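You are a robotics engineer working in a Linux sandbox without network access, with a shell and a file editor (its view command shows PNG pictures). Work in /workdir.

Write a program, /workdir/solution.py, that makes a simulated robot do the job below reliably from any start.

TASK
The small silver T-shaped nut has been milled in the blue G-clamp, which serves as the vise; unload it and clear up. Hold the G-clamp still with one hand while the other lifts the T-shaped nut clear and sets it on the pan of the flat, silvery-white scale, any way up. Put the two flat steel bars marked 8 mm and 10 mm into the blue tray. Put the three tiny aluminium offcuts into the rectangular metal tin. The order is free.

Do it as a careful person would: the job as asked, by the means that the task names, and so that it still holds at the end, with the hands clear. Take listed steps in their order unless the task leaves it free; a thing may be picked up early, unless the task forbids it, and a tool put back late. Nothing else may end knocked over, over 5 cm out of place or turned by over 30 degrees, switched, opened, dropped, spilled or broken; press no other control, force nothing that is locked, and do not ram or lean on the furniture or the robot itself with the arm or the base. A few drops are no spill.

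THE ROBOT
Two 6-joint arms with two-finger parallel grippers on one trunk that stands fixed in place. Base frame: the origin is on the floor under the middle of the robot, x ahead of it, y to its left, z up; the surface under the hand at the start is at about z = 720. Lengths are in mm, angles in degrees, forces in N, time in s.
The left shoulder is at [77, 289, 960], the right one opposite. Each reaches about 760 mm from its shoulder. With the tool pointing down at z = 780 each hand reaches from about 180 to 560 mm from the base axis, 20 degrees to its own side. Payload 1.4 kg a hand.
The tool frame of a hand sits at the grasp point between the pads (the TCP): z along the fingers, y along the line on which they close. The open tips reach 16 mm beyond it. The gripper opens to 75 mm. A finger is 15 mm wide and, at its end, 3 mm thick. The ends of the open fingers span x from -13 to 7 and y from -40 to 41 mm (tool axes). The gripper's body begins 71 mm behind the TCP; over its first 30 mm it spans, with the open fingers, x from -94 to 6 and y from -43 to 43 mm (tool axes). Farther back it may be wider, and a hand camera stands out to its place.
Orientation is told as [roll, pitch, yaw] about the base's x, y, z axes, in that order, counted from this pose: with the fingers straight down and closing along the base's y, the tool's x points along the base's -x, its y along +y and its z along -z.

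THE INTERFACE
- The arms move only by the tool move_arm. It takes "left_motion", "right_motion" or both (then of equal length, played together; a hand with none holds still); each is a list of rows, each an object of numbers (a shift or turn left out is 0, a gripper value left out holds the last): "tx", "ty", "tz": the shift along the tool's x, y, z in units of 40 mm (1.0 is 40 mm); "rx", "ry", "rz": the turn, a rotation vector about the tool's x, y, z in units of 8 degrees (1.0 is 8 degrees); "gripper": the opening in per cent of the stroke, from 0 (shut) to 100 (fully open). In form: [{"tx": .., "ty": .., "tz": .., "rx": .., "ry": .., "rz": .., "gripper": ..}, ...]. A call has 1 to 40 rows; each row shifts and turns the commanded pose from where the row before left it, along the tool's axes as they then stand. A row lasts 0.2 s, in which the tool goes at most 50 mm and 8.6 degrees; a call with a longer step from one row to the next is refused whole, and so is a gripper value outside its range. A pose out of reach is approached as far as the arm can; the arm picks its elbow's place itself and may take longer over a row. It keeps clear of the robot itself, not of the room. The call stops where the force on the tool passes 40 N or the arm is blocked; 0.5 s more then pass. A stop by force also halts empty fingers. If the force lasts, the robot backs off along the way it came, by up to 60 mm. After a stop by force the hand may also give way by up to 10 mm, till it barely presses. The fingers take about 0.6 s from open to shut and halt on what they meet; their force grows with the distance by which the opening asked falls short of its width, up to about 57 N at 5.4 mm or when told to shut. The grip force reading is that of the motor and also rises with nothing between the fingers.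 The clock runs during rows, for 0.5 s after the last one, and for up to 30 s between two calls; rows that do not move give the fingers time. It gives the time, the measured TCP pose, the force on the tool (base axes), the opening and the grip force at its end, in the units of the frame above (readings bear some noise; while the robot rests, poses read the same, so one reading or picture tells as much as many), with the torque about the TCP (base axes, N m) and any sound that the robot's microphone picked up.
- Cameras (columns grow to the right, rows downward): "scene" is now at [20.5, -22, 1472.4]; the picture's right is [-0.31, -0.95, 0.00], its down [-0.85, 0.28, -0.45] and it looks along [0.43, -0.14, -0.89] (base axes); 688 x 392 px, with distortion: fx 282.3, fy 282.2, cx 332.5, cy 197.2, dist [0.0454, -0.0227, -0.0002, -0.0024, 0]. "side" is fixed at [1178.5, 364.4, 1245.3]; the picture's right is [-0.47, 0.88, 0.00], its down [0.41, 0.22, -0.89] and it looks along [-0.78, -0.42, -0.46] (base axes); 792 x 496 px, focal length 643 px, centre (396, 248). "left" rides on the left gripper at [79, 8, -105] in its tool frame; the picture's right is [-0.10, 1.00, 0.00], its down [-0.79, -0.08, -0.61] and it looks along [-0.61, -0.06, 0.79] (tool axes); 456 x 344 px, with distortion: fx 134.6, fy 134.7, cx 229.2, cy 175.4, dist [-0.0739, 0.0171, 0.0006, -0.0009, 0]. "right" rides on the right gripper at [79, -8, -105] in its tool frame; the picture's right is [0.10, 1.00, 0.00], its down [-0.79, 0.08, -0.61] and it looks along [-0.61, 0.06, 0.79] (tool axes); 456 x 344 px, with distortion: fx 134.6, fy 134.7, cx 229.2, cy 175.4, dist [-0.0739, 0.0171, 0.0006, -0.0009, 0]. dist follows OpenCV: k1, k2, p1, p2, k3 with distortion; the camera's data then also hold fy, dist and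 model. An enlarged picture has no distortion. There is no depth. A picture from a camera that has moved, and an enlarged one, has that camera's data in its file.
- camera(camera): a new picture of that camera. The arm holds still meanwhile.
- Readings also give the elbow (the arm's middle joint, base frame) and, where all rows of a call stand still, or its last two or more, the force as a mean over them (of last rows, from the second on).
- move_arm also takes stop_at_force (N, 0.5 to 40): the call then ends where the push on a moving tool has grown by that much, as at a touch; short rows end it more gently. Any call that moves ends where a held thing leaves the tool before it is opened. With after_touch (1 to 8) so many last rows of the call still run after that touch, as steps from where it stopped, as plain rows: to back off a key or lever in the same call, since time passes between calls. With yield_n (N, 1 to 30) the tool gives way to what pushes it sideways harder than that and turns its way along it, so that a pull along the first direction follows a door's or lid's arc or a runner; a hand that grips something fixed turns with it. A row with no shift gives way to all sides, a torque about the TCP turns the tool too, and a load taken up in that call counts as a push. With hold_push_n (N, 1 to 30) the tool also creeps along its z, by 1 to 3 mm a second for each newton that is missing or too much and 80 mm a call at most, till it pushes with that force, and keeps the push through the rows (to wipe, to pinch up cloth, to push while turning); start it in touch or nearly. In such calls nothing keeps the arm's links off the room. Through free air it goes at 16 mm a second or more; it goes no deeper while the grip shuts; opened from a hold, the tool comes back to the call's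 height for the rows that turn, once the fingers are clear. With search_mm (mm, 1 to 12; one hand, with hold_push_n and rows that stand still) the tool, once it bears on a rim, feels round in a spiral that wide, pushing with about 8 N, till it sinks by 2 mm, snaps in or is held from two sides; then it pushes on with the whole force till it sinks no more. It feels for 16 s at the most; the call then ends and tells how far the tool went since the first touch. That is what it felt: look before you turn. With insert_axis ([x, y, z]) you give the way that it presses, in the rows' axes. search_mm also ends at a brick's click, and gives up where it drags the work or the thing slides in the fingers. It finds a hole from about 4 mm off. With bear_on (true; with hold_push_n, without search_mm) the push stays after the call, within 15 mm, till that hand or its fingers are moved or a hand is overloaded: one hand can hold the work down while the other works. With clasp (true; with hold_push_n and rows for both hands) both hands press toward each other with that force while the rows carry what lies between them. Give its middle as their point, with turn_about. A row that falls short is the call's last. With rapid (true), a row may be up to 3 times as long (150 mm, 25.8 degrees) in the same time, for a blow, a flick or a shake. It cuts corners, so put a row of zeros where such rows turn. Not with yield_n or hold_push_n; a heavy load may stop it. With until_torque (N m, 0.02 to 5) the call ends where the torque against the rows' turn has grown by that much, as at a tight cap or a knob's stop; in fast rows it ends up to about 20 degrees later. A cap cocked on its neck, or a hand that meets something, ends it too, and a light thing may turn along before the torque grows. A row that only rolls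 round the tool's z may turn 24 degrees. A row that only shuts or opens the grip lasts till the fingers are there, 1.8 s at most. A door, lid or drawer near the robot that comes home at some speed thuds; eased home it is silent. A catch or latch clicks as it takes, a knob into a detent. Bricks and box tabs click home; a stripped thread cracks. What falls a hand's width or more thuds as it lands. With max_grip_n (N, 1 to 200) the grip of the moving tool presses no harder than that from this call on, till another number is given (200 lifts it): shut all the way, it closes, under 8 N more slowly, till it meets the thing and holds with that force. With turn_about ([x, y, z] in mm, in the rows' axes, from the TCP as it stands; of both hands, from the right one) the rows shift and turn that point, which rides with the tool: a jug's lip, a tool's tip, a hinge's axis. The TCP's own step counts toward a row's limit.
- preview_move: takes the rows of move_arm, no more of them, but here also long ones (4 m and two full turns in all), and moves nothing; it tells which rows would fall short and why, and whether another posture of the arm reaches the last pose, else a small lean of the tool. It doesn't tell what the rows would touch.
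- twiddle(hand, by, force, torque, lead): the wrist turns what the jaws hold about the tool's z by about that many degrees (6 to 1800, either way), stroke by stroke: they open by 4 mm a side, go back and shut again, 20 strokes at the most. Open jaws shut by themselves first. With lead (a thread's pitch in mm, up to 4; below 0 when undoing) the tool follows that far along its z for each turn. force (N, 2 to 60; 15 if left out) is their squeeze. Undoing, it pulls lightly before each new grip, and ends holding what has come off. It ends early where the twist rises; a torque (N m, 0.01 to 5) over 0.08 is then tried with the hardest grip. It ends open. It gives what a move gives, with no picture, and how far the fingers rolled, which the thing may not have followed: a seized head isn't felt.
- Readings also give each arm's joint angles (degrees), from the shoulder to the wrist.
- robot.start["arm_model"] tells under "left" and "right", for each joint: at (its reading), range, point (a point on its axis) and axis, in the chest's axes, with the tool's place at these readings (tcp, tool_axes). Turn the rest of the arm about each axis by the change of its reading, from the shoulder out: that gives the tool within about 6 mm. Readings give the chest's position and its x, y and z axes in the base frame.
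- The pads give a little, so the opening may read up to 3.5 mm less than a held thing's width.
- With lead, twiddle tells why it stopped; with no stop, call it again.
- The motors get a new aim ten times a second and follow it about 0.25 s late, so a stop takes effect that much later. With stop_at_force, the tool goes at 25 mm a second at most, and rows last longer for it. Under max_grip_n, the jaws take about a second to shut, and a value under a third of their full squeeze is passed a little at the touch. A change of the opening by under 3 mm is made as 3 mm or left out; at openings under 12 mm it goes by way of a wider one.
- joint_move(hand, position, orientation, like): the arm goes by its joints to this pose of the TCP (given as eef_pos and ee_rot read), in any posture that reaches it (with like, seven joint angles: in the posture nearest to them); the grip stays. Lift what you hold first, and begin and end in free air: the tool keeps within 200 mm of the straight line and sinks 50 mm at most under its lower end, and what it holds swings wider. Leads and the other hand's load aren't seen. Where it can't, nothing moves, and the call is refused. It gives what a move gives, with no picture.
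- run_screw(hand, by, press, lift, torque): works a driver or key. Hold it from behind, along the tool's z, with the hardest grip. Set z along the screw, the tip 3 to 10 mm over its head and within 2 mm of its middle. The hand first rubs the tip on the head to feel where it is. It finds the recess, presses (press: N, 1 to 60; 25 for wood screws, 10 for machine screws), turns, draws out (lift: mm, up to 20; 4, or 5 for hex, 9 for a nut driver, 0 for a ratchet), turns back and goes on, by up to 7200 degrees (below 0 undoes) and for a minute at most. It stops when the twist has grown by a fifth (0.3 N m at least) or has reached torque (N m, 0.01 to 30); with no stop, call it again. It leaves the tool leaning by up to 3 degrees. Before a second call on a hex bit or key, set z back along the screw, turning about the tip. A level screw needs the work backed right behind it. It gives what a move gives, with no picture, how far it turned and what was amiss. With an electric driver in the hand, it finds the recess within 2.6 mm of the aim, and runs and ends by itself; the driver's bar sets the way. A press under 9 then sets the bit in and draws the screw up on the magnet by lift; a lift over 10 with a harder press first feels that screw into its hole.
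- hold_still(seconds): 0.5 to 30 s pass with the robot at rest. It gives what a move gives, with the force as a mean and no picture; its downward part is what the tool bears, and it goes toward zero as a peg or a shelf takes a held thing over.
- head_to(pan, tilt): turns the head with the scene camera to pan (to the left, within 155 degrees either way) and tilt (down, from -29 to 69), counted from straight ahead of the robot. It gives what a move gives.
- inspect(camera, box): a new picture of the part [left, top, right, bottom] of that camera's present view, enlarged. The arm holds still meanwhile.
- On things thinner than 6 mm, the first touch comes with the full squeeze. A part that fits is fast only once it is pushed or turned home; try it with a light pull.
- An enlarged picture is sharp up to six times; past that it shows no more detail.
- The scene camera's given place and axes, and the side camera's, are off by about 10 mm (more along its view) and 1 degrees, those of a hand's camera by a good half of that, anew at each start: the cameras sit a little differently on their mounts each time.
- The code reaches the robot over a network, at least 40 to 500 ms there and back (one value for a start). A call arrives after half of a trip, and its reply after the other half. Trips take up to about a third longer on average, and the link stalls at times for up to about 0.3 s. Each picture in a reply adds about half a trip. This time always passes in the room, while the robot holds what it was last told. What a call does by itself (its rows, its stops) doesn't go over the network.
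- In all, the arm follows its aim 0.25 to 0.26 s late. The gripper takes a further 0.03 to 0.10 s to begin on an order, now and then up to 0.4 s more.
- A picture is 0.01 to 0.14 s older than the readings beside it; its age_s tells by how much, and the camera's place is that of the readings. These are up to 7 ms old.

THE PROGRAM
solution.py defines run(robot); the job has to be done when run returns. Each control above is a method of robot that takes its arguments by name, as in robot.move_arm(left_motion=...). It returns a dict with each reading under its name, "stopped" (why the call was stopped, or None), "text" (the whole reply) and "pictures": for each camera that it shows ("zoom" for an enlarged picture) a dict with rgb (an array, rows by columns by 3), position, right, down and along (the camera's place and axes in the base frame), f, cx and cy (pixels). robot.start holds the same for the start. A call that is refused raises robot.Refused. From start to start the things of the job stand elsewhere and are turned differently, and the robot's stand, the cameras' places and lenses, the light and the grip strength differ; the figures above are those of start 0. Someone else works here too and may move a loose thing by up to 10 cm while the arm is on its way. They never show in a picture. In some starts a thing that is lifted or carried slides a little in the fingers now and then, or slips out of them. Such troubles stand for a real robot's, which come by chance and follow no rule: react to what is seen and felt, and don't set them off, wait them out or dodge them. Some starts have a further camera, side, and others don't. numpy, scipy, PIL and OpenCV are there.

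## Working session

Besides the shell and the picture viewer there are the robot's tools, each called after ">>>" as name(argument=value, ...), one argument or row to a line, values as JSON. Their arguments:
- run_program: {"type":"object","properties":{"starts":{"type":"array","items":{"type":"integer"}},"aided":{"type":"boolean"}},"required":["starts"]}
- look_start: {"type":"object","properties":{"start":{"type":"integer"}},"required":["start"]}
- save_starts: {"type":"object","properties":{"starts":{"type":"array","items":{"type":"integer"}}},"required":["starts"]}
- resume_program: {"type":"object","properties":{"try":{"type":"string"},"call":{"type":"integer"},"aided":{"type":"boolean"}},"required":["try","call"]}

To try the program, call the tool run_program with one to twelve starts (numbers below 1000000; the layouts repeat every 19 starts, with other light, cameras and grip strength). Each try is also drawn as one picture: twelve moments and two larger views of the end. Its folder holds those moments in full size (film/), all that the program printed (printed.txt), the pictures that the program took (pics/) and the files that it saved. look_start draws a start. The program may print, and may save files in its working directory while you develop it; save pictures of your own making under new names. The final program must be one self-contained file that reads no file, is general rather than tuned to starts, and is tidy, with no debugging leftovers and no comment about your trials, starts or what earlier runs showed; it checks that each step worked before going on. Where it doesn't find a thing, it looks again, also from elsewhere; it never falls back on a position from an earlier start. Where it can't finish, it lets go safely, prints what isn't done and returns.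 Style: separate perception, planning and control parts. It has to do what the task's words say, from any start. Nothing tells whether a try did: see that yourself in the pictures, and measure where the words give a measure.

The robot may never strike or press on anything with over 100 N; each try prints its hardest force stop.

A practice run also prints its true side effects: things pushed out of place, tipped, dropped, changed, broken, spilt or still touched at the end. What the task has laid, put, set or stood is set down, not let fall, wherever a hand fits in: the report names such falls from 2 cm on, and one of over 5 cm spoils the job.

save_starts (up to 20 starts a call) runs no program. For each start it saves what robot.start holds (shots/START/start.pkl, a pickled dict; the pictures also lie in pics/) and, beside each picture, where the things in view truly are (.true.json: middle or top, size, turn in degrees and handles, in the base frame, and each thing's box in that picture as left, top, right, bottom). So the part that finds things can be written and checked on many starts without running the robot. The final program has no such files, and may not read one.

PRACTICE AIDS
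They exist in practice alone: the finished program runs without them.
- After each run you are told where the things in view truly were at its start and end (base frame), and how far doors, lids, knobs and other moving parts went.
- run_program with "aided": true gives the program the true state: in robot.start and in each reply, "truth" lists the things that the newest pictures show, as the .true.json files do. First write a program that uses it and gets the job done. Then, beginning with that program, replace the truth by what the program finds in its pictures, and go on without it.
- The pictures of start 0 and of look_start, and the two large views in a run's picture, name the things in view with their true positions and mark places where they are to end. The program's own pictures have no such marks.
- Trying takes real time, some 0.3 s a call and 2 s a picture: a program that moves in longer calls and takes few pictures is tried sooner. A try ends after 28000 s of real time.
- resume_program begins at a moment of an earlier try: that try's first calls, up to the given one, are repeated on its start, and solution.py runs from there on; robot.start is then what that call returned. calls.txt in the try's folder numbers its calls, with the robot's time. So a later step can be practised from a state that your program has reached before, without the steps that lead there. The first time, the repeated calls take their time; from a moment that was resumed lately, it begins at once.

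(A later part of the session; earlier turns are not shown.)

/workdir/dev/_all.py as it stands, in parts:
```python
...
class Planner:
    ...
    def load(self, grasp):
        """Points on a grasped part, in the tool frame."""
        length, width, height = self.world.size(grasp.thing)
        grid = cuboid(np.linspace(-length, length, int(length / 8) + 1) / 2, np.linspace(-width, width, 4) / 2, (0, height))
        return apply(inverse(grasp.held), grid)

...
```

```bash
cd /workdir; awk '/^\[15[0-9] |^\[16[0-9] /' runs/024_start2035/dbg.txt | cut -c1-200; echo; awk '/^\[2[789][0-9] /' runs/024_start2035/dbg.txt | grep -v "  step" | cut -c1-220 | head -24; python3 - <<'EOF'
import pickle
for run,names in (('024_start2035',('steel parallel',)),('024_start2031',('hardware tray',))):
    L=pickle.load(open(f'runs/{run}/log.pkl','rb'));last=None
    for i,(n,k,r) in enumerate(L):
        T=[(t['centre'],t['tilt']) for t in (r.get('truth') or []) if t['name'] in names]
        for t in T:
            if last is None: last=[]
            if not any(abs(t[0][0]-u[0][0])+abs(t[0][1]-u[0][1])+abs(t[0][2]-u[0][2])<3 for u in last[-4:]): last.append(t);print(run[-4:],i,n,t)
EOF
```

```text
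[150 242s] observe right tray 0.67/15(0.5 -0.4 0°) clamp 0.67/309(0.9 -0.0 -0°) nut 0.55/71(0.7 -0.2 -0°) bar 0.92/233(-0.4 0.6 0°)
[150 242s] verify bar  True (-0.4 0.6 0°) rise 11 tilt 13
[150 242s] TAKE bar right c0.2 l-17 r0 s1 m50 o59 w34
[151 249s]  travel right to [ 374.9 -144.4  817.8] err [ 0.5 -0.   0.3] open 59.4
[153 249s] observe right scale 0.77/51(-0.8 0.3 0°) tray 0.97/138(-1.6 -1.0 0°) clamp 0.75/188(-1.1 -0.5 -0°) nut 0.34/9(-1.5 -0.7 -0°) bar 0.97/17(-1.6 -0.5 -0°) bar 0.92/198(-2.7 0.0 0°)
[154 252s]   step right to [ 372.5 -144.9  772.4] err [-1.6 -1.5 -3.4] ang 0.2 open 59.4
[155 252s] observe right tray 0.98/43(-2.0 -1.1 0°) clamp 0.77/55(-1.5 -0.5 -0°) bar 0.80/24(-2.0 -0.6 -0°) bar 0.93/104(-3.1 -0.0 0°)
[156 254s]   step right to [ 372.  -144.9  763.2] err [-1.  -0.4 -2.8] ang 0.3 open 59.4
[157 255s]   step right to [ 372.4 -144.8  755.3] err [-0.6 -0.1 -1.3] ang 0.3 open 59.4
[158 257s]   step right to [ 372.5 -144.8  748.4] err [-2.7 -1.7 -2. ] ang 0.6 open 59.4
[159 258s] grip right 0 -> 34.4 force 59.7
[160 260s]   step right to [ 371.7 -145.6  809.5] err [-3.4 -2.3 -4.8] ang 1.0 open 34.4
[161 262s]  travel right to [ 316.3 -304.1  804.6] err [-3.5 -1.8 -2.7] open 34.4
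[162 263s] TEXT move_arm heard: thud
[162 263s] grip right 75 -> 74.5 force 0.1
[162 263s] DROPPED bar [ 320. -306.]
[162 263s] PRINT Setback: test drop.
[162 263s]  park right
[163 268s] TEXT move_arm heard: thud
[163 268s]  travel right to [  69.2 -536.3  998.9] err [ 0.5  0.  -3.8] open 74.5
[165 274s]  travel right to [ 341.6 -305.3  829.4] err [-1.8  1.1 -0.9] open 74.5
[167 274s] observe right scale 0.79/87(-0.3 0.5 0°) tray 0.86/179(-1.2 -0.7 0°) clamp 0.63/113(-0.4 0.7 -0°) bar 0.78/50(-1.0 -0.3 -0°)
[167 274s] DATA 164 167 bar [ 316. -308.] {'centre': [558.0, -319.0, 724.0], 'yaw': 130.0, 'tilt': 0, 'foot_top_z': [720.0, 728.0]}
[167 274s]  park right
[168 279s]  travel right to [  70.7 -538.3  999. ] err [-1.9  1.4  1.6] open 74.5

[270 439s]  travel right to [541.5 -67.  819.2] err [ 0.7 -0.5 -1.3] open 75.0
[272 439s] observe right tin 0.72/69(0.1 2.5 -0°) nut 0.83/207(-0.7 -1.0 -0°) clamp 0.68/282(-1.0 -1.3 -0°) bar 0.67/174(2.0 0.8 3°)
[272 439s] verify bar  True (2.0 0.8 3°) rise 2 tilt 6
[272 439s] TAKE bar right c11.0 l-9 r-2 s18 m4 o68 w34
[273 446s]  travel right to [ 536.9 -100.3  812. ] err [-2.   0.9 -3.8] open 68.0
[275 446s] observe right scale 0.93/12(-0.5 -0.4 -0°) tray 0.75/32(-1.1 -1.3 0°) nut 0.59/175(-0.8 -1.0 -0°) clamp 0.70/363(-1.0 -1.4 -0°) bar 0.52/215(1.8 0.6 3°)
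[277 449s] observe right nut 0.58/30(-0.8 -1.0 -0°) clamp 0.62/175(-1.0 -1.4 -0°) bar 0.59/109(1.7 0.5 3°)
[281 454s] grip right 0 -> 34.4 force 59.7
[282 456s] SET tray c0.1 [-32.   2.   6.]
[283 460s]  travel right to [ 391.7 -313.   814.7] err [-0.7  0.3 -3. ] open 34.4
[284 460s] observe right scale 0.50/57(-0.5 -0.6 0°) tray 0.98/93(-1.2 -1.1 0°) nut 0.33/31(-0.9 -0.9 0°) clamp 0.46/184(-4.1 -5.3 -1°)
[284 460s] elsewhere nut False
[290 469s] grip right 50 -> 50.4 force 0.1
[293 471s] observe right scale 0.72/60(-0.4 -0.8 0°) tray 0.98/191(-1.3 -1.0 -0°) clamp 0.53/185(-4.1 -5.4 -1°) nut 0.13/9(-0.9 -1.0 0°)
[293 471s] admit right bar want 1 cands 0.75@4 -> [ 371. -314.]@4(-2.3 -0.7 -0°)
[294 476s]  travel right to [ 488.7 -512.4  834.4] err [-1.9  0.7 -0.6] open 50.4
[296 476s] observe right scale 0.94/257(-0.8 -0.6 0°) tray 0.98/43(-1.5 -0.9 -0°)
[296 476s] admit right bar want 1 cands 0.35 0.34 0.26#1@18 0.24@18 -> 
[297 481s]  travel right to [ 443.5 -312.9  841.6] err [ 0.9  2.6 -1.1] open 50.4
[299 481s] observe right scale 0.88/121(-0.7 -0.6 0°) tray 1.00/174(-1.5 -0.9 -0°) clamp 0.43/235(-4.3 -5.3 -1°) nut 0.48/57(-1.0 -0.9 -0°) bar 1.00/148(-2.1 -0.6 0°)
[299 481s] admit right bar want 1 cands 0.28#1@4 0.27@4 0.26#1@4 0.23#1 -> 
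[299 481s]  park right
2035 0 start ([430.0, -47.0, 725.0], 0)
2035 0 start ([558.0, -319.0, 724.0], 0)
2035 116 move_arm ([431.0, -45.0, 725.0], 0)
2035 117 move_arm ([427.0, -48.0, 785.0], 1)
2035 118 move_arm ([408.0, -167.0, 783.0], 2)
2035 119 move_arm ([379.0, -147.0, 735.0], 16)
2035 119 move_arm ([558.0, -319.0, 724.0], 0)
2035 159 move_arm ([378.0, -149.0, 735.0], 16)
2035 160 move_arm ([374.0, -151.0, 792.0], 16)
2035 161 move_arm ([320.0, -308.0, 791.0], 15)
2035 162 move_arm ([152.0, -347.0, 158.0], 87)
2035 162 move_arm ([558.0, -319.0, 724.0], 0)
2035 163 move_arm ([-27.0, -525.0, 5.0], 180)
2035 218 move_arm ([552.0, -319.0, 785.0], 2)
2035 219 move_arm ([524.0, -106.0, 775.0], 3)
2035 220 move_arm ([525.0, -91.0, 734.0], 15)
2035 281 move_arm ([517.0, -93.0, 735.0], 16)
2035 282 move_arm ([-27.0, -525.0, 5.0], 180)
2035 282 move_arm ([514.0, -94.0, 801.0], 16)
2035 283 move_arm ([372.0, -311.0, 809.0], 11)
2035 285 move_arm ([369.0, -311.0, 782.0], 10)
2035 286 move_arm ([373.0, -312.0, 756.0], 11)
2035 287 move_arm ([-27.0, -525.0, 5.0], 180)
2035 287 move_arm ([371.0, -312.0, 745.0], 10)
2035 288 move_arm ([373.0, -312.0, 743.0], 11)
2035 290 move_arm ([373.0, -313.0, 728.0], 0)
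2031 0 start ([360.0, -298.0, 735.0], 0)
2031 317 move_arm ([355.0, -298.0, 735.0], 0)
2031 318 move_arm ([325.0, -294.0, 735.0], 0)
2031 380 move_arm ([327.0, -295.0, 735.0], 0)
```

```bash
cd /workdir; ls; wc -l src/*.py; cat src/a_geometry.py
```

```text
__pycache__
dbg.txt
dev
lay.py
mont.py
pics
runs
shots
solution.py
src
src_v2
src_v3
start0
v
   361 src/a_geometry.py
   142 src/b_view.py
   217 src/c_belief.py
   406 src/d_world.py
   392 src/e_plan.py
   134 src/f_control.py
   436 src/g_job.py
  2088 total
"""Unload the G-clamp and clear up the bench.

The file has five parts: geometry and models, perception, planning, control and the job.
Lengths are in mm and angles in radians unless a name says otherwise; a pose is a 4 x 4
matrix in the base frame.
"""

import itertools
from collections import Counter, namedtuple
from functools import partial

import cv2
import numpy as np
from numpy import degrees, radians
from numpy.linalg import inv as inverse
from scipy.spatial import cKDTree
from scipy.spatial.transform import Rotation

# ======================================================================================
# Geometry and models
# ======================================================================================

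BENCH = 720.0
HANDS = ("left", "right")
X, Y, Z = np.eye(3)
DOWN = np.diag([-1.0, 1.0, -1.0])


def unit(v):
    return v / np.maximum(np.linalg.norm(v, axis=-1, keepdims=True), 1e-9)


def rot(vector):
    vector = np.asarray(vector, float)
    return Rotation.from_rotvec(vector.reshape(-1, 3)).as_matrix().reshape(*vector.shape, 3)


def about(axis, angle):
    return rot(np.multiply.outer(angle, axis))


def rotvec(matrix):
    return Rotation.from_matrix(matrix).as_rotvec()


def vectors(*parts):
    return np.stack(np.broadcast_arrays(*parts), -1)


def pose(position=(0, 0, 0), axes=np.eye(3)):
    result = np.zeros(np.broadcast_shapes(np.shape(position)[:-1], axes.shape[:-2]) + (4, 4))
    result[..., :3, :3], result[..., :3, 3], result[..., 3, 3] = axes, position, 1
    return result


def twist(six):
    """The pose of a shift and a rotation vector."""
    return pose(six[:3], rot(six[3:]))


def apply(frame, points):
    """A point or a list of points, taken from one frame (or from each of many) to the base."""
    origin = frame[..., None, :3, 3] if np.ndim(points) > 1 else frame[..., :3, 3]
    return np.asarray(points, float) @ frame[..., :3, :3].swapaxes(-1, -2) + origin


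def raised(frame, height):
    return pose(frame[..., :3, 3] + np.multiply.outer(height, Z), frame[..., :3, :3])


def blend(start, end, share):
    step = np.multiply.outer(share, end[:3, 3] - start[:3, 3])
    return pose(start[:3, 3] + step, start[:3, :3] @ about(rotvec(start[:3, :3].T @ end[:3, :3]), share))


def apart(first, second):
    """The distance and the angle between two poses."""
    cosine = (np.trace(first[:3, :3].T @ second[:3, :3]) - 1) / 2
    return np.linalg.norm(first[:3, 3] - second[:3, 3]), np.arccos(np.clip(cosine, -1, 1))


def wrap(angle):
    return (angle + np.pi) % (2 * np.pi) - np.pi


def attitude(heading, lean=0.0, roll=0.0):
    """Tool axes: the fingers slant towards the heading by lean and to its left by roll."""
    return about(Z, heading) @ about(X, roll) @ about(-Y, lean) @ DOWN


class Kinematics:
    """One arm. Its joints are azimuth, shoulder, elbow, wrist pitch, wrist yaw and roll."""

    OFFSETS = np.array([[0, 0, 0], [20, 0, 0], [0, 0, 264], [-60, 0, 245], [0, 0, 74], [0, 0, 0]], float)
    AXES = np.array([Z, Y, Y, Y, -X, Z])
    TCP = np.array([44.0, 0.0, 166.3])
    LOW = radians([-140, -85, 30, -85, -80, -114])
    HIGH = radians([140, 114, 170, 85, 80, 114])

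    def __init__(self, chest, hand):
        self.side = 1 if hand == "left" else -1
        self.root = np.add(chest, [60, 300 * self.side, 0])
        self.parking = self.forward(radians([90 * self.side, 5, 95, 80, 0, 0]))

    def links(self, joints):
        """The pose of each link at its joint, and of the tool."""
        steps = pose(self.OFFSETS, rot(np.asarray(joints)[..., None] * self.AXES))
        frames = [pose(self.root)]
        for index in range(6):
            frames.append(frames[-1] @ steps[..., index, :, :])
        return frames[1:] + [frames[-1] @ pose(self.TCP)]

    def forward(self, joints):
        return self.links(joints)[-1]

    def solve(self, tool):
        """The joint angles for a tool pose, and by how far the arm falls short of it with its elbow still bent."""
        x, y, z = np.moveaxis(apply(tool, -self.TCP) - self.root, -1, 0)
        azimuth = np.arctan2(y, x)
        local = about(-Z, azimuth) @ tool[..., :3, :3]
        pitch = np.arctan2(local[..., 0, 2], local[..., 2, 2])
        out = np.hypot(x, y) - self.OFFSETS[1, 0] - self.OFFSETS[4, 2] * np.sin(pitch)
        up = z - self.OFFSETS[4, 2] * np.cos(pitch)
        upper, fore, span = self.OFFSETS[2, 2], np.linalg.norm(self.OFFSETS[3]), np.hypot(out, up)
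        straight = np.arctan2(-self.OFFSETS[3, 0], self.OFFSETS[3, 2])
        longest = abs(upper + fore * np.exp(1j * (self.LOW[2] - straight)))
        bend = np.arccos(np.maximum((np.minimum(span, longest) ** 2 - upper ** 2 - fore ** 2) / (2 * upper * fore), -1))
        shoulder = np.arctan2(out, up) - np.arctan2(fore * np.sin(bend), upper + fore * np.cos(bend))
        elbow = bend + straight
        yaw, roll = np.arcsin(np.clip(local[..., 1, 2], -1, 1)), np.arctan2(local[..., 1, 0], local[..., 1, 1])
        return vectors(azimuth, shoulder, elbow, wrap(pitch - shoulder - elbow), yaw, roll), span - longest

    def margin(self, tool):
        """How far the joints stay from their limits at a pose; below zero where it is out of reach."""
        joints, short = self.solve(tool)
        return np.minimum(joints - self.LOW, self.HIGH - joints).min(-1) - np.maximum(short, 0) / 100


def cuboid(xs, ys, zs):
    return np.array(list(itertools.product(xs, ys, zs)), float)


def finger_points(sections, front):
    """Points on both faces of one finger, whose pad lies in the plane y = 0."""
    points = []
    for z in (16, 12, 8, 4, 0, -5, -10, -16, -23, -31, -40, -50, -62):
        rear, thick = (np.interp(-z, -sections[:, 0], sections[:, k]) for k in (1, 2))
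        points += itertools.product(np.linspace(rear, front, 4 if z > 0 else 6), (0, thick), (z,))
    return np.array(points)


class Gripper:
    """The hand's shape in its tool frame."""

    STROKE = 75.0
    FRONT = 7.0
    # Sections of a finger from the tip on: z, its rear x and its thickness.
    SECTIONS = np.array([[16, -5, 3], [0, -19, 5.5], [-10, -28, 7], [-20, -38, 11], [-30, -48, 15],
                         [-40, -62, 19], [-50, -94, 26], [-66, -94, 28]], float)
    FINGER = finger_points(SECTIONS, FRONT)
    PAD = np.array([(x, 0, z) for x in np.arange(-40, 7.1, 1.0) for z in np.arange(-24, 16.1, 1.0)
                    if x > -5 - 0.87 * (16 - z)])
    CASING = [cuboid((-96, 8), (-43, 43), (-85, -60)), cuboid((-94, -15), (-27, 27), (-140, -85))]
    # Balls (x, y, z, radius) that cover the carriage, the motor, the camera and its stalk.
    BALLS = np.array([(x, y, -74, 17) for x in (-82, -56, -31, -6) for y in (-29, 0, 29)]
                     + [(-44, 0, z, 32) for z in (-105, -135, -166)]
                     + [(x, 0, -121, 9) for x in (5, 25, 45, 62)] + [(87, y, -119, 16) for y in (-8, 8)], float)

    @classmethod
    def fingers(cls, opening):
        """Points on both fingers, for one opening or for each of many."""
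        one = cls.FINGER + np.multiply.outer(np.divide(opening, 2), Y)[..., None, :]
        return np.concatenate([one, one * [1, -1, 1]], -2)

    @classmethod
    def hulls(cls, opening):
        """The hand as convex pieces, each given by its corners."""
        pieces = list(cls.CASING)
        for side in (-1, 1):
            rings = [cuboid((rear, cls.FRONT), (side * opening / 2, side * (opening / 2 + thick)), (z,))
                     for z, rear, thick in cls.SECTIONS]
            pieces += [np.concatenate(pair) for pair in zip(rings, rings[1:])]
        return pieces


Block = namedtuple("Block", "length width height corner wall", defaults=(0.0, 0.0))
Rod = namedtuple("Rod", "start end radius rise")
Edges = namedtuple("Edges", "point tangent faces radius line")
# The level rectangle of a holder on which parts may lie.
Floor = namedtuple("Floor", "height middle size")


def rounded_rectangle(length, width, corner, z, centre=(0, 0)):
    """The straight pieces of an outline, anticlockwise, as pairs of end points."""
    arc = np.linspace(0, np.pi / 2, 4 if corner else 1)
    points = []
    for quarter, (sx, sy) in enumerate([(1, 1), (-1, 1), (-1, -1), (1, -1)]):
        for angle in arc + quarter * np.pi / 2:
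            points.append([centre[0] + sx * (length / 2 - corner) + corner * np.cos(angle),
                           centre[1] + sy * (width / 2 - corner) + corner * np.sin(angle), z])
    points = np.array(points)
    return [(a, b) for a, b in zip(points, np.roll(points, -1, 0)) if np.linalg.norm(b - a) > 0.5]


def outward(start, end):
    return unit(np.cross(end - start, Z))


def top_lines(*outline, **where):
    return [(a, b, Z, Z) for a, b in rounded_rectangle(*outline, **where)]


def prism_lines(length, profile):
    """The creases of a prism along x with an anticlockwise (y, z) profile, each with its faces' normals."""
    corners, back = np.insert(np.array(profile, float), 0, length / 2, 1), length * X
    ahead = np.roll(corners, -1, 0)
    faces = unit(np.cross(ahead - corners, X))
    lines = []
    for a, b, face, before in zip(corners, ahead, faces, np.roll(faces, 1, 0)):
        lines += [(a, b, face, X), (a - back, b - back, face, -X), (a, a - back, face, before)]
    return lines


def sample_edges(lines, rods, spacing):
    """Points along creases and along both outlines of round rods."""
    strands = [(a, b, (first, second), np.zeros(3)) for a, b, first, second in lines]
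    for rod in rods:
        radius = np.array([rod.radius, rod.radius, rod.rise])
        strands += [(rod.start, rod.end, (Z, Z), radius), (rod.end, rod.start, (Z, Z), radius)]
    rows = []
    for index, (a, b, faces, radius) in enumerate(strands):
        count = max(1, round(np.linalg.norm(b - a) / spacing))
        rows += [(a + (b - a) * (k + 0.5) / count, unit(b - a), faces, radius, index) for k in range(count)]
    return Edges(*map(np.array, zip(*rows)))


class Shape:
    """A kind of part in its own frame, whose origin lies in the middle of its foot."""

    def __init__(self, name, size, slack, outline, lines=(), blocks=(), rods=(), rest=pose(), floor=None,
                 blur=0.35, period=np.pi, blank=0, lettering=()):
        self.name, self.size, self.slack = name, np.array(size, float), np.array(slack, float)
        self.size_range = self.size - 2 * self.slack, self.size + 2 * self.slack
        self.blocks, self.rods, self.rest, self.floor = blocks, rods, rest, floor
        self.blur, self.period, self.blank, self.lettering = blur, period, blank, np.array(lettering, float)
        self.radius = np.hypot(*size[:2]) / 2
        self.spacing = spacing = 2.5 if self.radius < 50 else 5.0
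        self.edges = sample_edges(lines, rods, spacing)
        self.outline = sample_edges(outline, (), 1.5 * spacing)

    def distance(self, points):
        """The signed distance of points from the part."""
        points, result = apply(inverse(self.rest), points), np.full(points.shape[:-1], np.inf)
        for block in self.blocks:
            over = np.abs(points[..., :2]) - [block.length / 2 - block.corner, block.width / 2 - block.corner]
            flat = np.linalg.norm(np.maximum(over, 0), axis=-1) + np.minimum(over.max(-1), 0) - block.corner
            if block.wall:
                flat = np.abs(flat + block.wall / 2) - block.wall / 2
            result = np.minimum(result, self.joined(flat, np.abs(points[..., 2] - block.height / 2) - block.height / 2))
        for rod in self.rods:
            half, offset = (rod.end - rod.start) / 2, points - (rod.start + rod.end) / 2
            along = offset @ unit(half)
            across = (offset - along[..., None] * unit(half)) * [1, 1, rod.radius / rod.rise]
            radial = np.linalg.norm(across, axis=-1) - rod.radius
            result = np.minimum(result, self.joined(radial, np.abs(along) - np.linalg.norm(half)))
        return result

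    @staticmethod
    def joined(first, second):
        return np.hypot(np.maximum(first, 0), np.maximum(second, 0)) + np.minimum(np.maximum(first, second), 0)


def block_shape(name, size, slack, **looks):
    length, width, height = size
    lines = prism_lines(length, [(-width / 2, 0), (width / 2, 0), (width / 2, height), (-width / 2, height)])
    return Shape(name, size, slack, top_lines(length, width, 0, height), lines, [Block(*size)], **looks)


def box_shape(name, size, corner, inset, dip):
    """An open box whose visible rim lies a little inside and below its nominal size."""
    length, width, height = size
    rim = top_lines(length - inset, width - inset, corner, height - dip)
    foot = [(a, b, outward(a, b), outward(a, b)) for a, b in rounded_rectangle(length - 1, width - 1, corner, 2.0)]
    return Shape(name, size, (0.7, 0.7, 0.5), rim, rim + foot, [Block(*size, corner, 3.5)],
                 floor=Floor(4.0, (0, 0), size[:2]), blur=0.6)


def nut_shape(turn):
    """The nut, come to rest after a turn from upright."""
    half = [(11, 0), (11, 9), (6.25, 9), (6.25, 18)]
    lines = prism_lines(26, half + [(-y, z) for y, z in half[::-1]]) + top_lines(11, 11, 5.5, 18)
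    lines += [(a, b, -Z, -Z) for a, b in rounded_rectangle(11, 11, 5.5, 0)]
    corners = np.array([line[0] for line in lines]) @ turn.T
    low, size = corners.min(0), np.ptp(corners, axis=0)
    rest = pose(-low - size * [0.5, 0.5, 0], turn)
    lines = [(apply(rest, a), apply(rest, b), turn @ first, turn @ second) for a, b, first, second in lines]
    top = [line for line in lines if min(line[0][2], line[1][2]) > size[2] - 8 and abs(unit(line[1] - line[0])[2]) < 0.7]
    return Shape("nut", size, (0.2, 0.2, 0.2), top, lines, [Block(26, 22, 9), Block(26, 12.5, 18)], rest=rest,
                 period=np.pi if abs(turn[2, 2]) > 0.99 else 2 * np.pi, blank=1)


def scale_shape():
    top = top_lines(170, 220, 22, 15.4) + top_lines(60, 24, 0, 16.5, centre=(0, -88))
    lines = top + top_lines(18.6, 18.6, 9.3, 19.5, centre=(55, -87))
    return Shape("scale", (170, 220, 18), (0.7, 0.7, 0.5), top, lines, [Block(170, 220, 18, 22)],
                 floor=Floor(18.0, (0, 18), (146, 140)), blur=0.7, period=2 * np.pi)


def clamp_centre_line():
    """The middle of the clamp's frame, from the screw's boss round to the anvil."""
    arc = np.linspace(0, np.pi / 2, 5)
    near = [(-9.5 - 28 * np.cos(a), 11 + 28 * np.sin(a), 10) for a in arc]
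    far = [(58.5 + 28 * np.sin(a), 11 + 28 * np.cos(a), 10) for a in arc]
    return np.array([(-38.5, -12, 13.5)] + near + far + [(85, -19, 14)])


def clamp_shape():
    def on_screw(start, end, radius):
        return Rod(np.array([start, *SCREW_AXIS]), np.array([end, *SCREW_AXIS]), radius, radius)

    line = clamp_centre_line()
    frame = [Rod(a, b, 10.7, 8) for a, b in zip(line, line[1:])]
    rib = [Rod(rod.start + 8.3 * Z, rod.end + 8.3 * Z, 2.0, 2.0) for rod in frame]
    screw = [on_screw(-50.5, -27, 11.5), on_screw(71.5, 84.5, 10.5), on_screw(-27, 11, 5.8),
             on_screw(-84, -50.5, 5.8), on_screw(17, 21.5, 10.7),
             Rod(np.array([-94.5, -50, 19.5]), np.array([-94.5, 11, 13]), 3.3, 3.3)]
    outline = []
    for rod, side in itertools.product(frame + screw[2:4], (-1, 1)):
        shift = side * rod.radius * outward(rod.start, rod.end)
        outline.append((*[np.append((end + shift)[:2], 12.0) for end in (rod.start, rod.end)], Z, Z))
    return Shape("clamp", (194, 99, 27), (0.7, 0.5, 0.7), outline, rods=frame + rib + screw,
                 blur=0.8, period=2 * np.pi)


def fingertips_shape():
    """The outline of the open fingers' ends as the hand's camera sees it."""
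    lines, half = [], Gripper.STROKE / 2
    for side in (-1, 1):
        outer = [(7, side * (half + thick), z) for z, thick in [(-22, 11.8), (-10.5, 7.1), (16, 2.7)]]
        chain = np.array(outer + [(x, side * half, z) for x, z in [(7, 16), (-4.5, 16), (-18.5, 0)]])
        lines += [(a, b, X, X) for a, b in zip(chain, chain[1:])]
    return Shape("fingertips", (1, 1, 1), (0, 0, 0), lines, lines, blur=0.25)


SCREW_AXIS = (-21.0, 15.3)
TRAY = box_shape("tray", (160, 110, 30), 8, 0.0, 1.3)
TIN = box_shape("tin", (150, 100, 50), 8, 1.1, 0.9)
SCALE, CLAMP, FINGERTIPS = scale_shape(), clamp_shape(), fingertips_shape()

# Each small part in every way in which it can come to rest, the usual one first.
OFFCUT = (block_shape("offcut", (23.5, 19.5, 12), (2.5, 1.5, 0.3), blank=15),
          block_shape("offcut", (21.5, 12, 21.5), (3, 0.3, 3), blank=15))
BAR = (block_shape("bar", (70, 35, 9), (0.4, 0.4, 0.7), blank=8, lettering=vectors(np.arange(-16, 17, 4), 0, 9)),
       block_shape("bar", (70, 9, 35), (0.4, 0.7, 0.4), blank=8))
NUT = tuple(map(nut_shape, rot(radians([0 * X, -90 * X, -118 * X, 180 * X, 90 * Y]))))

# Where each kind of part belongs: the spots in its holder, and how far it may be set off them.
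Goal = namedtuple("Goal", "shapes count holder spots leeway")
GOALS = (Goal(OFFCUT, 3, TIN, ((-42, 0), (0, 0), (42, 0)), (14, 18)),
         Goal(BAR, 2, TRAY, ((-36, 0), (36, 0)), (16, 16)),
         Goal(NUT, 1, SCALE, ((0, 18),), (44, 41)))
```

```bash
cd /workdir; cat src/b_view.py src/c_belief.py
```

```text
# ======================================================================================
# Perception
# ======================================================================================

BINS = 12


def direction_bin(tangent):
    return np.round(np.arctan2(tangent[..., 1], tangent[..., 0]) / np.pi * BINS).astype(int) % BINS


def sample(image, points):
    """Bilinear values of an image at a list of (column, row) points."""
    points = np.asarray(points, np.float32).reshape(-1, 2)
    padded = np.pad(points, ((0, 1024 - len(points) % 1024), (0, 0))).reshape(-1, 1024, 2)
    values = cv2.remap(image, padded, None, cv2.INTER_LINEAR, borderMode=cv2.BORDER_REPLICATE)
    return values.reshape(-1, *image.shape[2:])[:len(points)]


def find_edgels(rgb):
    """The sharp edges of a picture: sub-pixel points, their tangents and their strengths."""
    level = np.sqrt(rgb.astype(np.float32) + 15)
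    smooth = cv2.GaussianBlur(level, (0, 0), 0.9)
    gx, gy = (cv2.Scharr(smooth, cv2.CV_32F, dx, 1 - dx) / 32 for dx in (1, 0))
    xx, xy, yy = (gx * gx).mean(2), (gx * gy).mean(2), (gy * gy).mean(2)
    angle = 0.5 * np.arctan2(2 * xy, xx - yy)
    strength = np.sqrt((xx + yy + np.hypot(xx - yy, 2 * xy)) / 2)
    grain = max(np.percentile(strength[(rgb.max(2) < 250)], 35), 0.008)
    scaled = np.minimum(strength / grain * 50, 30000)
    dx, dy = ((scaled * part(angle)).astype(np.int16) for part in (np.cos, np.sin))
    rows, columns = np.nonzero(cv2.Canny(dx, dy, 50 * 2.8, 50 * 5.5, L2gradient=True)[2:-2, 2:-2])
    rows, columns = rows + 2, columns + 2
    points = np.stack([columns, rows], 1).astype(float)
    normal = np.stack([np.cos(angle[rows, columns]), np.sin(angle[rows, columns])], 1)
    far_back, back, peak, ahead, far_ahead = (sample(strength, points + k * normal) for k in (-4, -1, 0, 1, 4))
    offset = np.clip(0.5 * (back - ahead) / np.minimum(back - 2 * peak + ahead, -1e-6), -0.7, 0.7)
    sharp = peak - np.minimum(far_back, far_ahead) > np.maximum(0.5 * peak, 2 * grain)
    return (points + offset[:, None] * normal)[sharp], (normal[:, ::-1] * [1, -1])[sharp], peak[sharp]


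def distance_maps(points, tangents, shape):
    """For each direction, the distance of every cell from the nearest edgel that runs that way."""
    cells = np.round(points).astype(int)
    inside = (cells >= 0).all(1) & (cells < shape[::-1]).all(1)
    maps = []
    for angle in np.arange(BINS) * np.pi / BINS:
        chosen = inside & (np.abs(tangents @ [np.cos(angle), np.sin(angle)]) > np.cos(radians(13)))
        blank = np.ones(shape, np.uint8)
        blank[cells[chosen, 1], cells[chosen, 0]] = 0
        maps.append(np.minimum(cv2.distanceTransform(blank, cv2.DIST_L2, 5), 1e3))
    return np.array(maps)


class View:
    """One picture with its lens, the camera pose given with it, and its edges."""

    DIRECTION_WEIGHT = 4.0

    def __init__(self, picture, camera):
        self.camera, self.rgb = camera, picture["rgb"]
        axes = np.array([picture["right"], picture["down"], picture["along"]]).T
        self.given = pose(picture["position"], Rotation.from_matrix(axes).as_matrix())
        self.focal = np.array([picture["f"], picture.get("fy", picture["f"])])
        self.centre = np.array([picture["cx"], picture["cy"]])
        self.distortion = np.array(picture.get("dist", np.zeros(5)), float)
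        self.size = np.array(self.rgb.shape[1::-1])
        self.blocked = np.zeros(self.rgb.shape[:2], np.uint8)
        self.points, self.tangents, self.strengths = find_edgels(self.rgb)
        self.tree = cKDTree(self.keys(self.points, self.tangents))
        self.maps = None

    def keys(self, points, tangents):
        doubled = np.stack([tangents[:, 0] ** 2 - tangents[:, 1] ** 2, 2 * tangents[:, 0] * tangents[:, 1]], 1)
        return np.hstack([points, self.DIRECTION_WEIGHT * doubled])

    def pixels(self, points):
        """Where points given in the camera's frame appear."""
        flat = points[..., :2] / np.maximum(points[..., 2:], 1.0)
        if not self.distortion.any():
            return flat * self.focal + self.centre
        x, y = flat[..., 0], flat[..., 1]
        k1, k2, p1, p2, k3 = self.distortion
        r2 = np.minimum(x * x + y * y, 4.5 if k2 > 0 else 2.2)
        radial = 1 + r2 * (k1 + r2 * (k2 + r2 * k3))
        bent = [x * radial + 2 * p1 * x * y + p2 * (r2 + 2 * x * x), y * radial + p1 * (r2 + 2 * y * y) + 2 * p2 * x * y]
        return np.stack(bent, -1) * self.focal + self.centre

    def rays(self, pixels):
        """The directions of pixels in the camera's frame."""
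        rays = np.column_stack([(pixels - self.centre) / self.focal, np.ones(len(pixels))])
        for _ in range(8 if self.distortion.any() else 0):
            rays[:, :2] += (pixels - self.pixels(rays)) / self.focal
        return rays

    def shows(self, points):
        """Which points, given in the camera's frame, lie in the picture and clear of the robot."""
        pixels = self.pixels(points)
        inside = (points[:, 2] > 15) & (pixels > 3).all(1) & (pixels < self.size - 4).all(1)
        cells = np.clip(pixels, 0, self.size - 1).astype(int)
        return inside & (self.blocked[cells[:, 1], cells[:, 0]] == 0)

    def box(self, centre, zoom):
        """The part of the picture round a pixel that gives this enlargement."""
        half = self.size / zoom / 2
        centre = np.clip(centre, half, self.size - half)
        return [int(round(value)) for value in (*(centre - half), *(centre + half))]

    def block(self, hulls):
        """Mark convex bodies, given in the camera's frame, as hiding what lies behind them."""
        for corners in hulls:
            corners = corners[corners[:, 2] > 5]
            if len(corners) > 2:
                pixels = np.clip(self.pixels(corners), -2e4, 2e4).astype(np.int32)
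                cv2.fillConvexPoly(self.blocked, cv2.convexHull(pixels), 1)
        reach = 2 * round(1.5 + self.focal[0] / 90) + 1
        self.blocked = cv2.dilate(self.blocked, cv2.getStructuringElement(cv2.MORPH_ELLIPSE, (reach, reach)))

    def unblocked(self):
        """Which edgels do not belong to the robot."""
        return self.blocked[tuple(np.round(self.points[:, ::-1]).astype(int).T)] == 0

    def map_edgels(self, chosen=slice(None)):
        self.maps = distance_maps(self.points[chosen], self.tangents[chosen], self.rgb.shape[:2])

    def edge_distance(self, pixels, bins):
        if self.maps is None:
            self.map_edgels()
        cells = np.clip(np.round(pixels), 0, self.size - 1).astype(np.int32)
        return self.maps[bins, cells[..., 1], cells[..., 0]]

    def nearest_edges(self, pixels, tangents):
        """For each model point: the offset of the nearest like edgel across the edge, and its distance."""
        if not len(self.points):
            return np.zeros(len(pixels)), np.full(len(pixels), 1e3)
        _, index = self.tree.query(self.keys(pixels, tangents))
        gap = self.points[index] - pixels
        across = gap[:, 0] * tangents[:, 1] - gap[:, 1] * tangents[:, 0]
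        along = np.maximum(np.abs((gap * tangents).sum(1)) - 1, 0)
        parallel = np.abs((self.tangents[index] * tangents).sum(1)) > np.cos(radians(22))
        return across, np.where(parallel, np.hypot(across, along), 1e3)


def resting_pose(place, prop, level, height):
    """The frame of a part (or of each of many) that is raised and tilted about its middle."""
    axes = about(Z, place[..., 2])
    if prop.any():
        axes = axes @ rot(prop[..., [1, 2, 0]] * [1, 1, 0])
    return pose(vectors(place[..., 0], place[..., 1], level + prop[..., 0] + height / 2) - axes[..., 2] * height / 2, axes)


class Thing:
    """A part that has been found.

    Its share of the belief is its place (x, y, yaw), its three sizes, and how it is propped up: the
    rise of its middle and its tilts about its own x and y, which stay zero for a part that lies flat.
    """

    def __init__(self, shape, slot, level=BENCH):
        self.shape, self.slot, self.level, self.stowed = shape, slot, level, False
        self.place, self.sizes, self.prop = np.split(slot, 3)

    def frame(self, mean):
        return resting_pose(mean[self.place], mean[self.prop], self.level, mean[self.sizes[2]])

    def stretch(self, mean):
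        return mean[self.sizes] / self.shape.size

    def points(self, mean, local):
        return apply(self.frame(mean), local * self.stretch(mean))

    def distance(self, mean, points, within):
        """The signed distance of points from the part, capped at within."""
        local = apply(inverse(self.frame(mean)), points) / self.stretch(mean)
        near = (np.abs(local) < self.shape.size * [0.5, 0.5, 1] + within + 2).all(-1)
        result = np.full(points.shape[:-1], float(within))
        result[near] = np.minimum(self.shape.distance(local[near]), within)
        return result

    def outside(self, mean, spots):
        """How far points on the bench lie outside the rectangle that the part covers."""
        x, y, yaw = mean[self.place]
        return self.beyond_rim(mean, (spots[..., :2] - (x, y)) @ about(Z, yaw)[:2, :2])

    def beyond_rim(self, mean, local):
        over = np.abs(local) - mean[self.sizes[:2]] / 2
        return Shape.joined(over[..., 0], over[..., 1])


class Trace:
    """The model edges that one view should show, and where they fall in it."""

    def __init__(self, view, things, occluders, mean, locate):
        self.view, self.things, self.locate = view, things, locate
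        camera = locate(mean, view)
        self.seen, self.local, columns = [], [], []
        for index, thing in enumerate(things):
            edges = thing.shape.edges
            sight = unit(apply(inverse(thing.frame(mean)), camera[:3, 3]) - edges.point)
            side = edges.radius * unit(np.cross(edges.tangent, sight))
            local = edges.point + edges.radius * unit(side)
            seen = np.einsum("nfk,nk->nf", edges.faces, sight).max(1) > 0.08
            seen &= view.shows(apply(inverse(camera), thing.points(mean, local)))
            seen[seen] = ~self.hidden(thing.points(mean, local[seen]), camera[:3, 3], occluders, mean)
            self.seen.append(seen)
            self.local.append(local[seen])
            here, ahead = (apply(inverse(camera), thing.points(mean, local[seen] + k * edges.tangent[seen]))
                           for k in (0, 1))
            step = view.pixels(ahead) - view.pixels(here)
            columns.append((np.full(len(step), index), 1000 * index + edges.line[seen], unit(step),
                            np.minimum(np.linalg.norm(step, axis=1) * thing.shape.spacing / 3, 1),
                            thing.shape.blur * view.focal[0] / np.linalg.norm(here, axis=1),
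                            np.abs(edges.tangent[seen]).argmax(1)))
        self.owner, self.line, self.tangent, self.share, self.blur, self.axis = map(np.concatenate, zip(*columns))

    @staticmethod
    def hidden(points, eye, occluders, mean):
        path = points[:, None] + unit(eye - points)[:, None] * np.arange(3, 120, 2.0)[:, None]
        low = (path[..., 2] < BENCH + 55) & (np.linalg.norm(path - eye, axis=-1) > 10)
        inside = np.zeros(low.shape, bool)
        for thing in occluders:
            inside[low] |= thing.distance(mean, path[low], 0) < -0.9
        return inside.any(1)

    def pixels(self, mean):
        points = np.concatenate([thing.points(mean, local) for thing, local in zip(self.things, self.local)])
        return self.view.pixels(apply(inverse(self.locate(mean, self.view)), points))

    def slopes(self, mean, active):
        base, nudges = self.pixels(mean), 1e-5 * np.eye(len(mean))[active]
        return np.stack([(self.pixels(mean + nudge) - base) / 1e-5 for nudge in nudges], -1)

    def measure(self, mean, slack):
        """Offsets across the edges, their weights, and how surely each edge point was found."""
        across, distance = self.view.nearest_edges(self.pixels(mean), self.tangent)
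        tolerance = np.hypot(0.9, self.blur)
        trust = self.share * np.exp(-0.5 * (distance / np.maximum(tolerance, slack)) ** 2)
        alike = np.bincount(self.line, trust)[self.line]
        variance = 0.5 + slack ** 2 + alike * (0.04 + 0.5 * self.blur ** 2)
        return across, trust / variance, self.share * (distance < 1.5 * tolerance)

    def unexplained(self, mean):
        """Which of the view's edgels lie off all model edges."""
        if not len(self.owner):
            return np.ones(len(self.view.points), bool)
        pixels = self.pixels(mean)
        distance, index = cKDTree(pixels).query(self.view.points, 3)
        index = np.minimum(index, len(pixels) - 1)
        across = np.abs(((self.view.points[:, None] - pixels[index]) * self.tangent[index, ::-1] * [1, -1]).sum(-1))
        return ~((across < 2 + 3 * self.blur[index]) & (distance < 3 + 6 * self.blur[index])).any(1)


Fit = namedtuple("Fit", "mean covariance support extent")


class Belief:
    """A Gaussian belief over the poses of the parts and the errors of the cameras and arms."""

    def __init__(self):
        self.mean, self.covariance = np.zeros(0), np.zeros((0, 0))
        self.random = np.random.default_rng(0)

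    def add(self, mean, deviation):
        slot = len(self.mean) + np.arange(len(deviation))
        self.mean = np.append(self.mean, np.zeros(len(slot)))
        self.covariance = np.pad(self.covariance, (0, len(slot)))
        self.reset(slot, mean, deviation)
        return slot

    def tie(self, slot, value, sources):
        """Make new entries share the errors of the older ones from which they were worked out."""
        slopes = np.array([value(self.mean + nudge) - value(self.mean) for nudge in 1e-5 * np.eye(len(self.mean))[sources]])
        mixing = np.eye(len(self.mean))
        mixing[np.ix_(slot, sources)] = slopes.T / 1e-5
        self.covariance = mixing @ self.covariance @ mixing.T

    def truncate(self, size):
        self.mean, self.covariance = self.mean[:size], self.covariance[:size, :size]

    def fade(self, slot, kept, deviation):
        """Let part of what is known of a wandering error lapse."""
        self.mean[slot] *= kept
        self.covariance[slot] *= kept
        self.covariance[:, slot] *= kept
        self.loosen(slot, np.sqrt(1 - kept ** 2) * deviation)

    def reset(self, slot, mean, deviation):
        self.mean[slot] = mean
        self.covariance[slot] = self.covariance[:, slot] = 0
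        self.loosen(slot, deviation)

    def loosen(self, slot, deviation):
        self.covariance[slot, slot] += np.square(deviation)

    def pin(self, slot):
        """Learn that some entries are exactly zero."""
        gain = self.covariance[:, slot] @ inverse(self.covariance[np.ix_(slot, slot)])
        self.mean, self.covariance = self.mean - gain @ self.mean[slot], self.covariance - gain @ self.covariance[slot]
        self.reset(slot, 0, 0)

    def adopt(self, fit):
        self.mean, self.covariance = fit.mean, fit.covariance

    def fit(self, views, things, occluders, locate, camera_slots, search=True):
        """Align the things' edges with the pictures; the belief itself stays as it is."""
        active = np.concatenate([camera_slots] + [thing.slot for thing in things]).astype(int)
        active = active[self.covariance[active, active] > 0]
        prior, mean = self.covariance[np.ix_(active, active)], self.mean.copy()
        traces = [Trace(view, things, occluders, mean, locate) for view in views if things]
        if search and sum(len(trace.owner) for trace in traces):
            mean[active] += self.search(traces, active, prior)
            traces = [Trace(view, things, occluders, mean, locate) for view in views]
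        traces = [trace for trace in traces if len(trace.owner)]
        if not traces:
            return Fit(mean, self.covariance, dict.fromkeys(things, 0.0), dict.fromkeys(things, 0.0))
        normal = np.concatenate([trace.tangent[:, ::-1] * [1, -1] for trace in traces])
        slopes = np.einsum("nk,nkm->nm", normal, np.concatenate([trace.slopes(mean, active) for trace in traces]))
        for slack in (3.0, 2.5, 2.0, 1.5, 1.0, 0.5, 0.0, 0.0):
            across, weight, found = map(np.concatenate, zip(*[trace.measure(mean, slack) for trace in traces]))
            information = slopes.T @ (slopes * weight[:, None])
            pull = slopes.T @ (weight * across) + information @ (mean - self.mean)[active]
            gain = self.covariance[:, active] @ inverse(np.eye(len(active)) + information @ prior)
            mean = self.mean + gain @ pull
            for thing in things:
                mean[thing.sizes] = np.clip(mean[thing.sizes], *thing.shape.size_range)
        covariance = self.covariance - gain @ information @ self.covariance[active]
        owner, share = (np.concatenate([getattr(trace, name) for trace in traces]) for name in ("owner", "share"))
        extent = np.bincount(owner, share, len(things))
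        support = np.bincount(owner, found, len(things)) / np.maximum(extent, 1e-6)
        return Fit(mean, (covariance + covariance.T) / 2, dict(zip(things, support)), dict(zip(things, extent)))

    def search(self, traces, active, prior):
        """A coarse-to-fine random search along the belief's widest directions."""
        values, axes = np.linalg.eigh(prior)
        root = axes * np.sqrt(np.maximum(values, 0))
        stride = 1 + sum(len(trace.owner) for trace in traces) // 400
        traces = [trace for trace in traces if len(trace.owner)]
        motions = [trace.slopes(self.mean, active)[::stride] @ root for trace in traces]
        stacked = np.concatenate(motions).reshape(-1, len(active))
        _, spread, modes = np.linalg.svd(stacked / np.sqrt(len(stacked) / 2), full_matrices=False)
        modes, spread = modes[spread > 0.7], spread[spread > 0.7]
        if not len(spread):
            return np.zeros(len(active))
        motions = [(motion @ modes.T).astype(np.float32) for motion in motions]
        pixels = [trace.pixels(self.mean)[::stride] for trace in traces]
        count = int(np.clip(150 * spread[0], 400, 4000))
        trials = self.random.normal(0, 1.2, (count, len(spread)))
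        trials[0] = 0
        for reach in np.geomspace(max(spread[0] / 4, 2.5), 1.3, 4 + int(spread[0] > 8) * 3):
            score = -0.5 * np.square(trials).sum(1)
            for trace, base, motion in zip(traces, pixels, motions):
                moved = base + (trials @ motion.reshape(-1, len(spread)).T).reshape(len(trials), -1, 2)
                distance = trace.view.edge_distance(moved, direction_bin(trace.tangent[::stride]))
                score += 0.6 * np.exp(-0.5 * np.square(distance / reach)) @ trace.share[::stride]
            best = trials[np.argsort(-score)[:count // 25]]
            jitter = self.random.normal(0, np.minimum(0.5, 0.6 * reach / spread), (14 * len(best), len(spread)))
            trials = np.concatenate([best, np.repeat(best, 14, 0) + jitter])
        return root @ modes.T @ trials[0]
```

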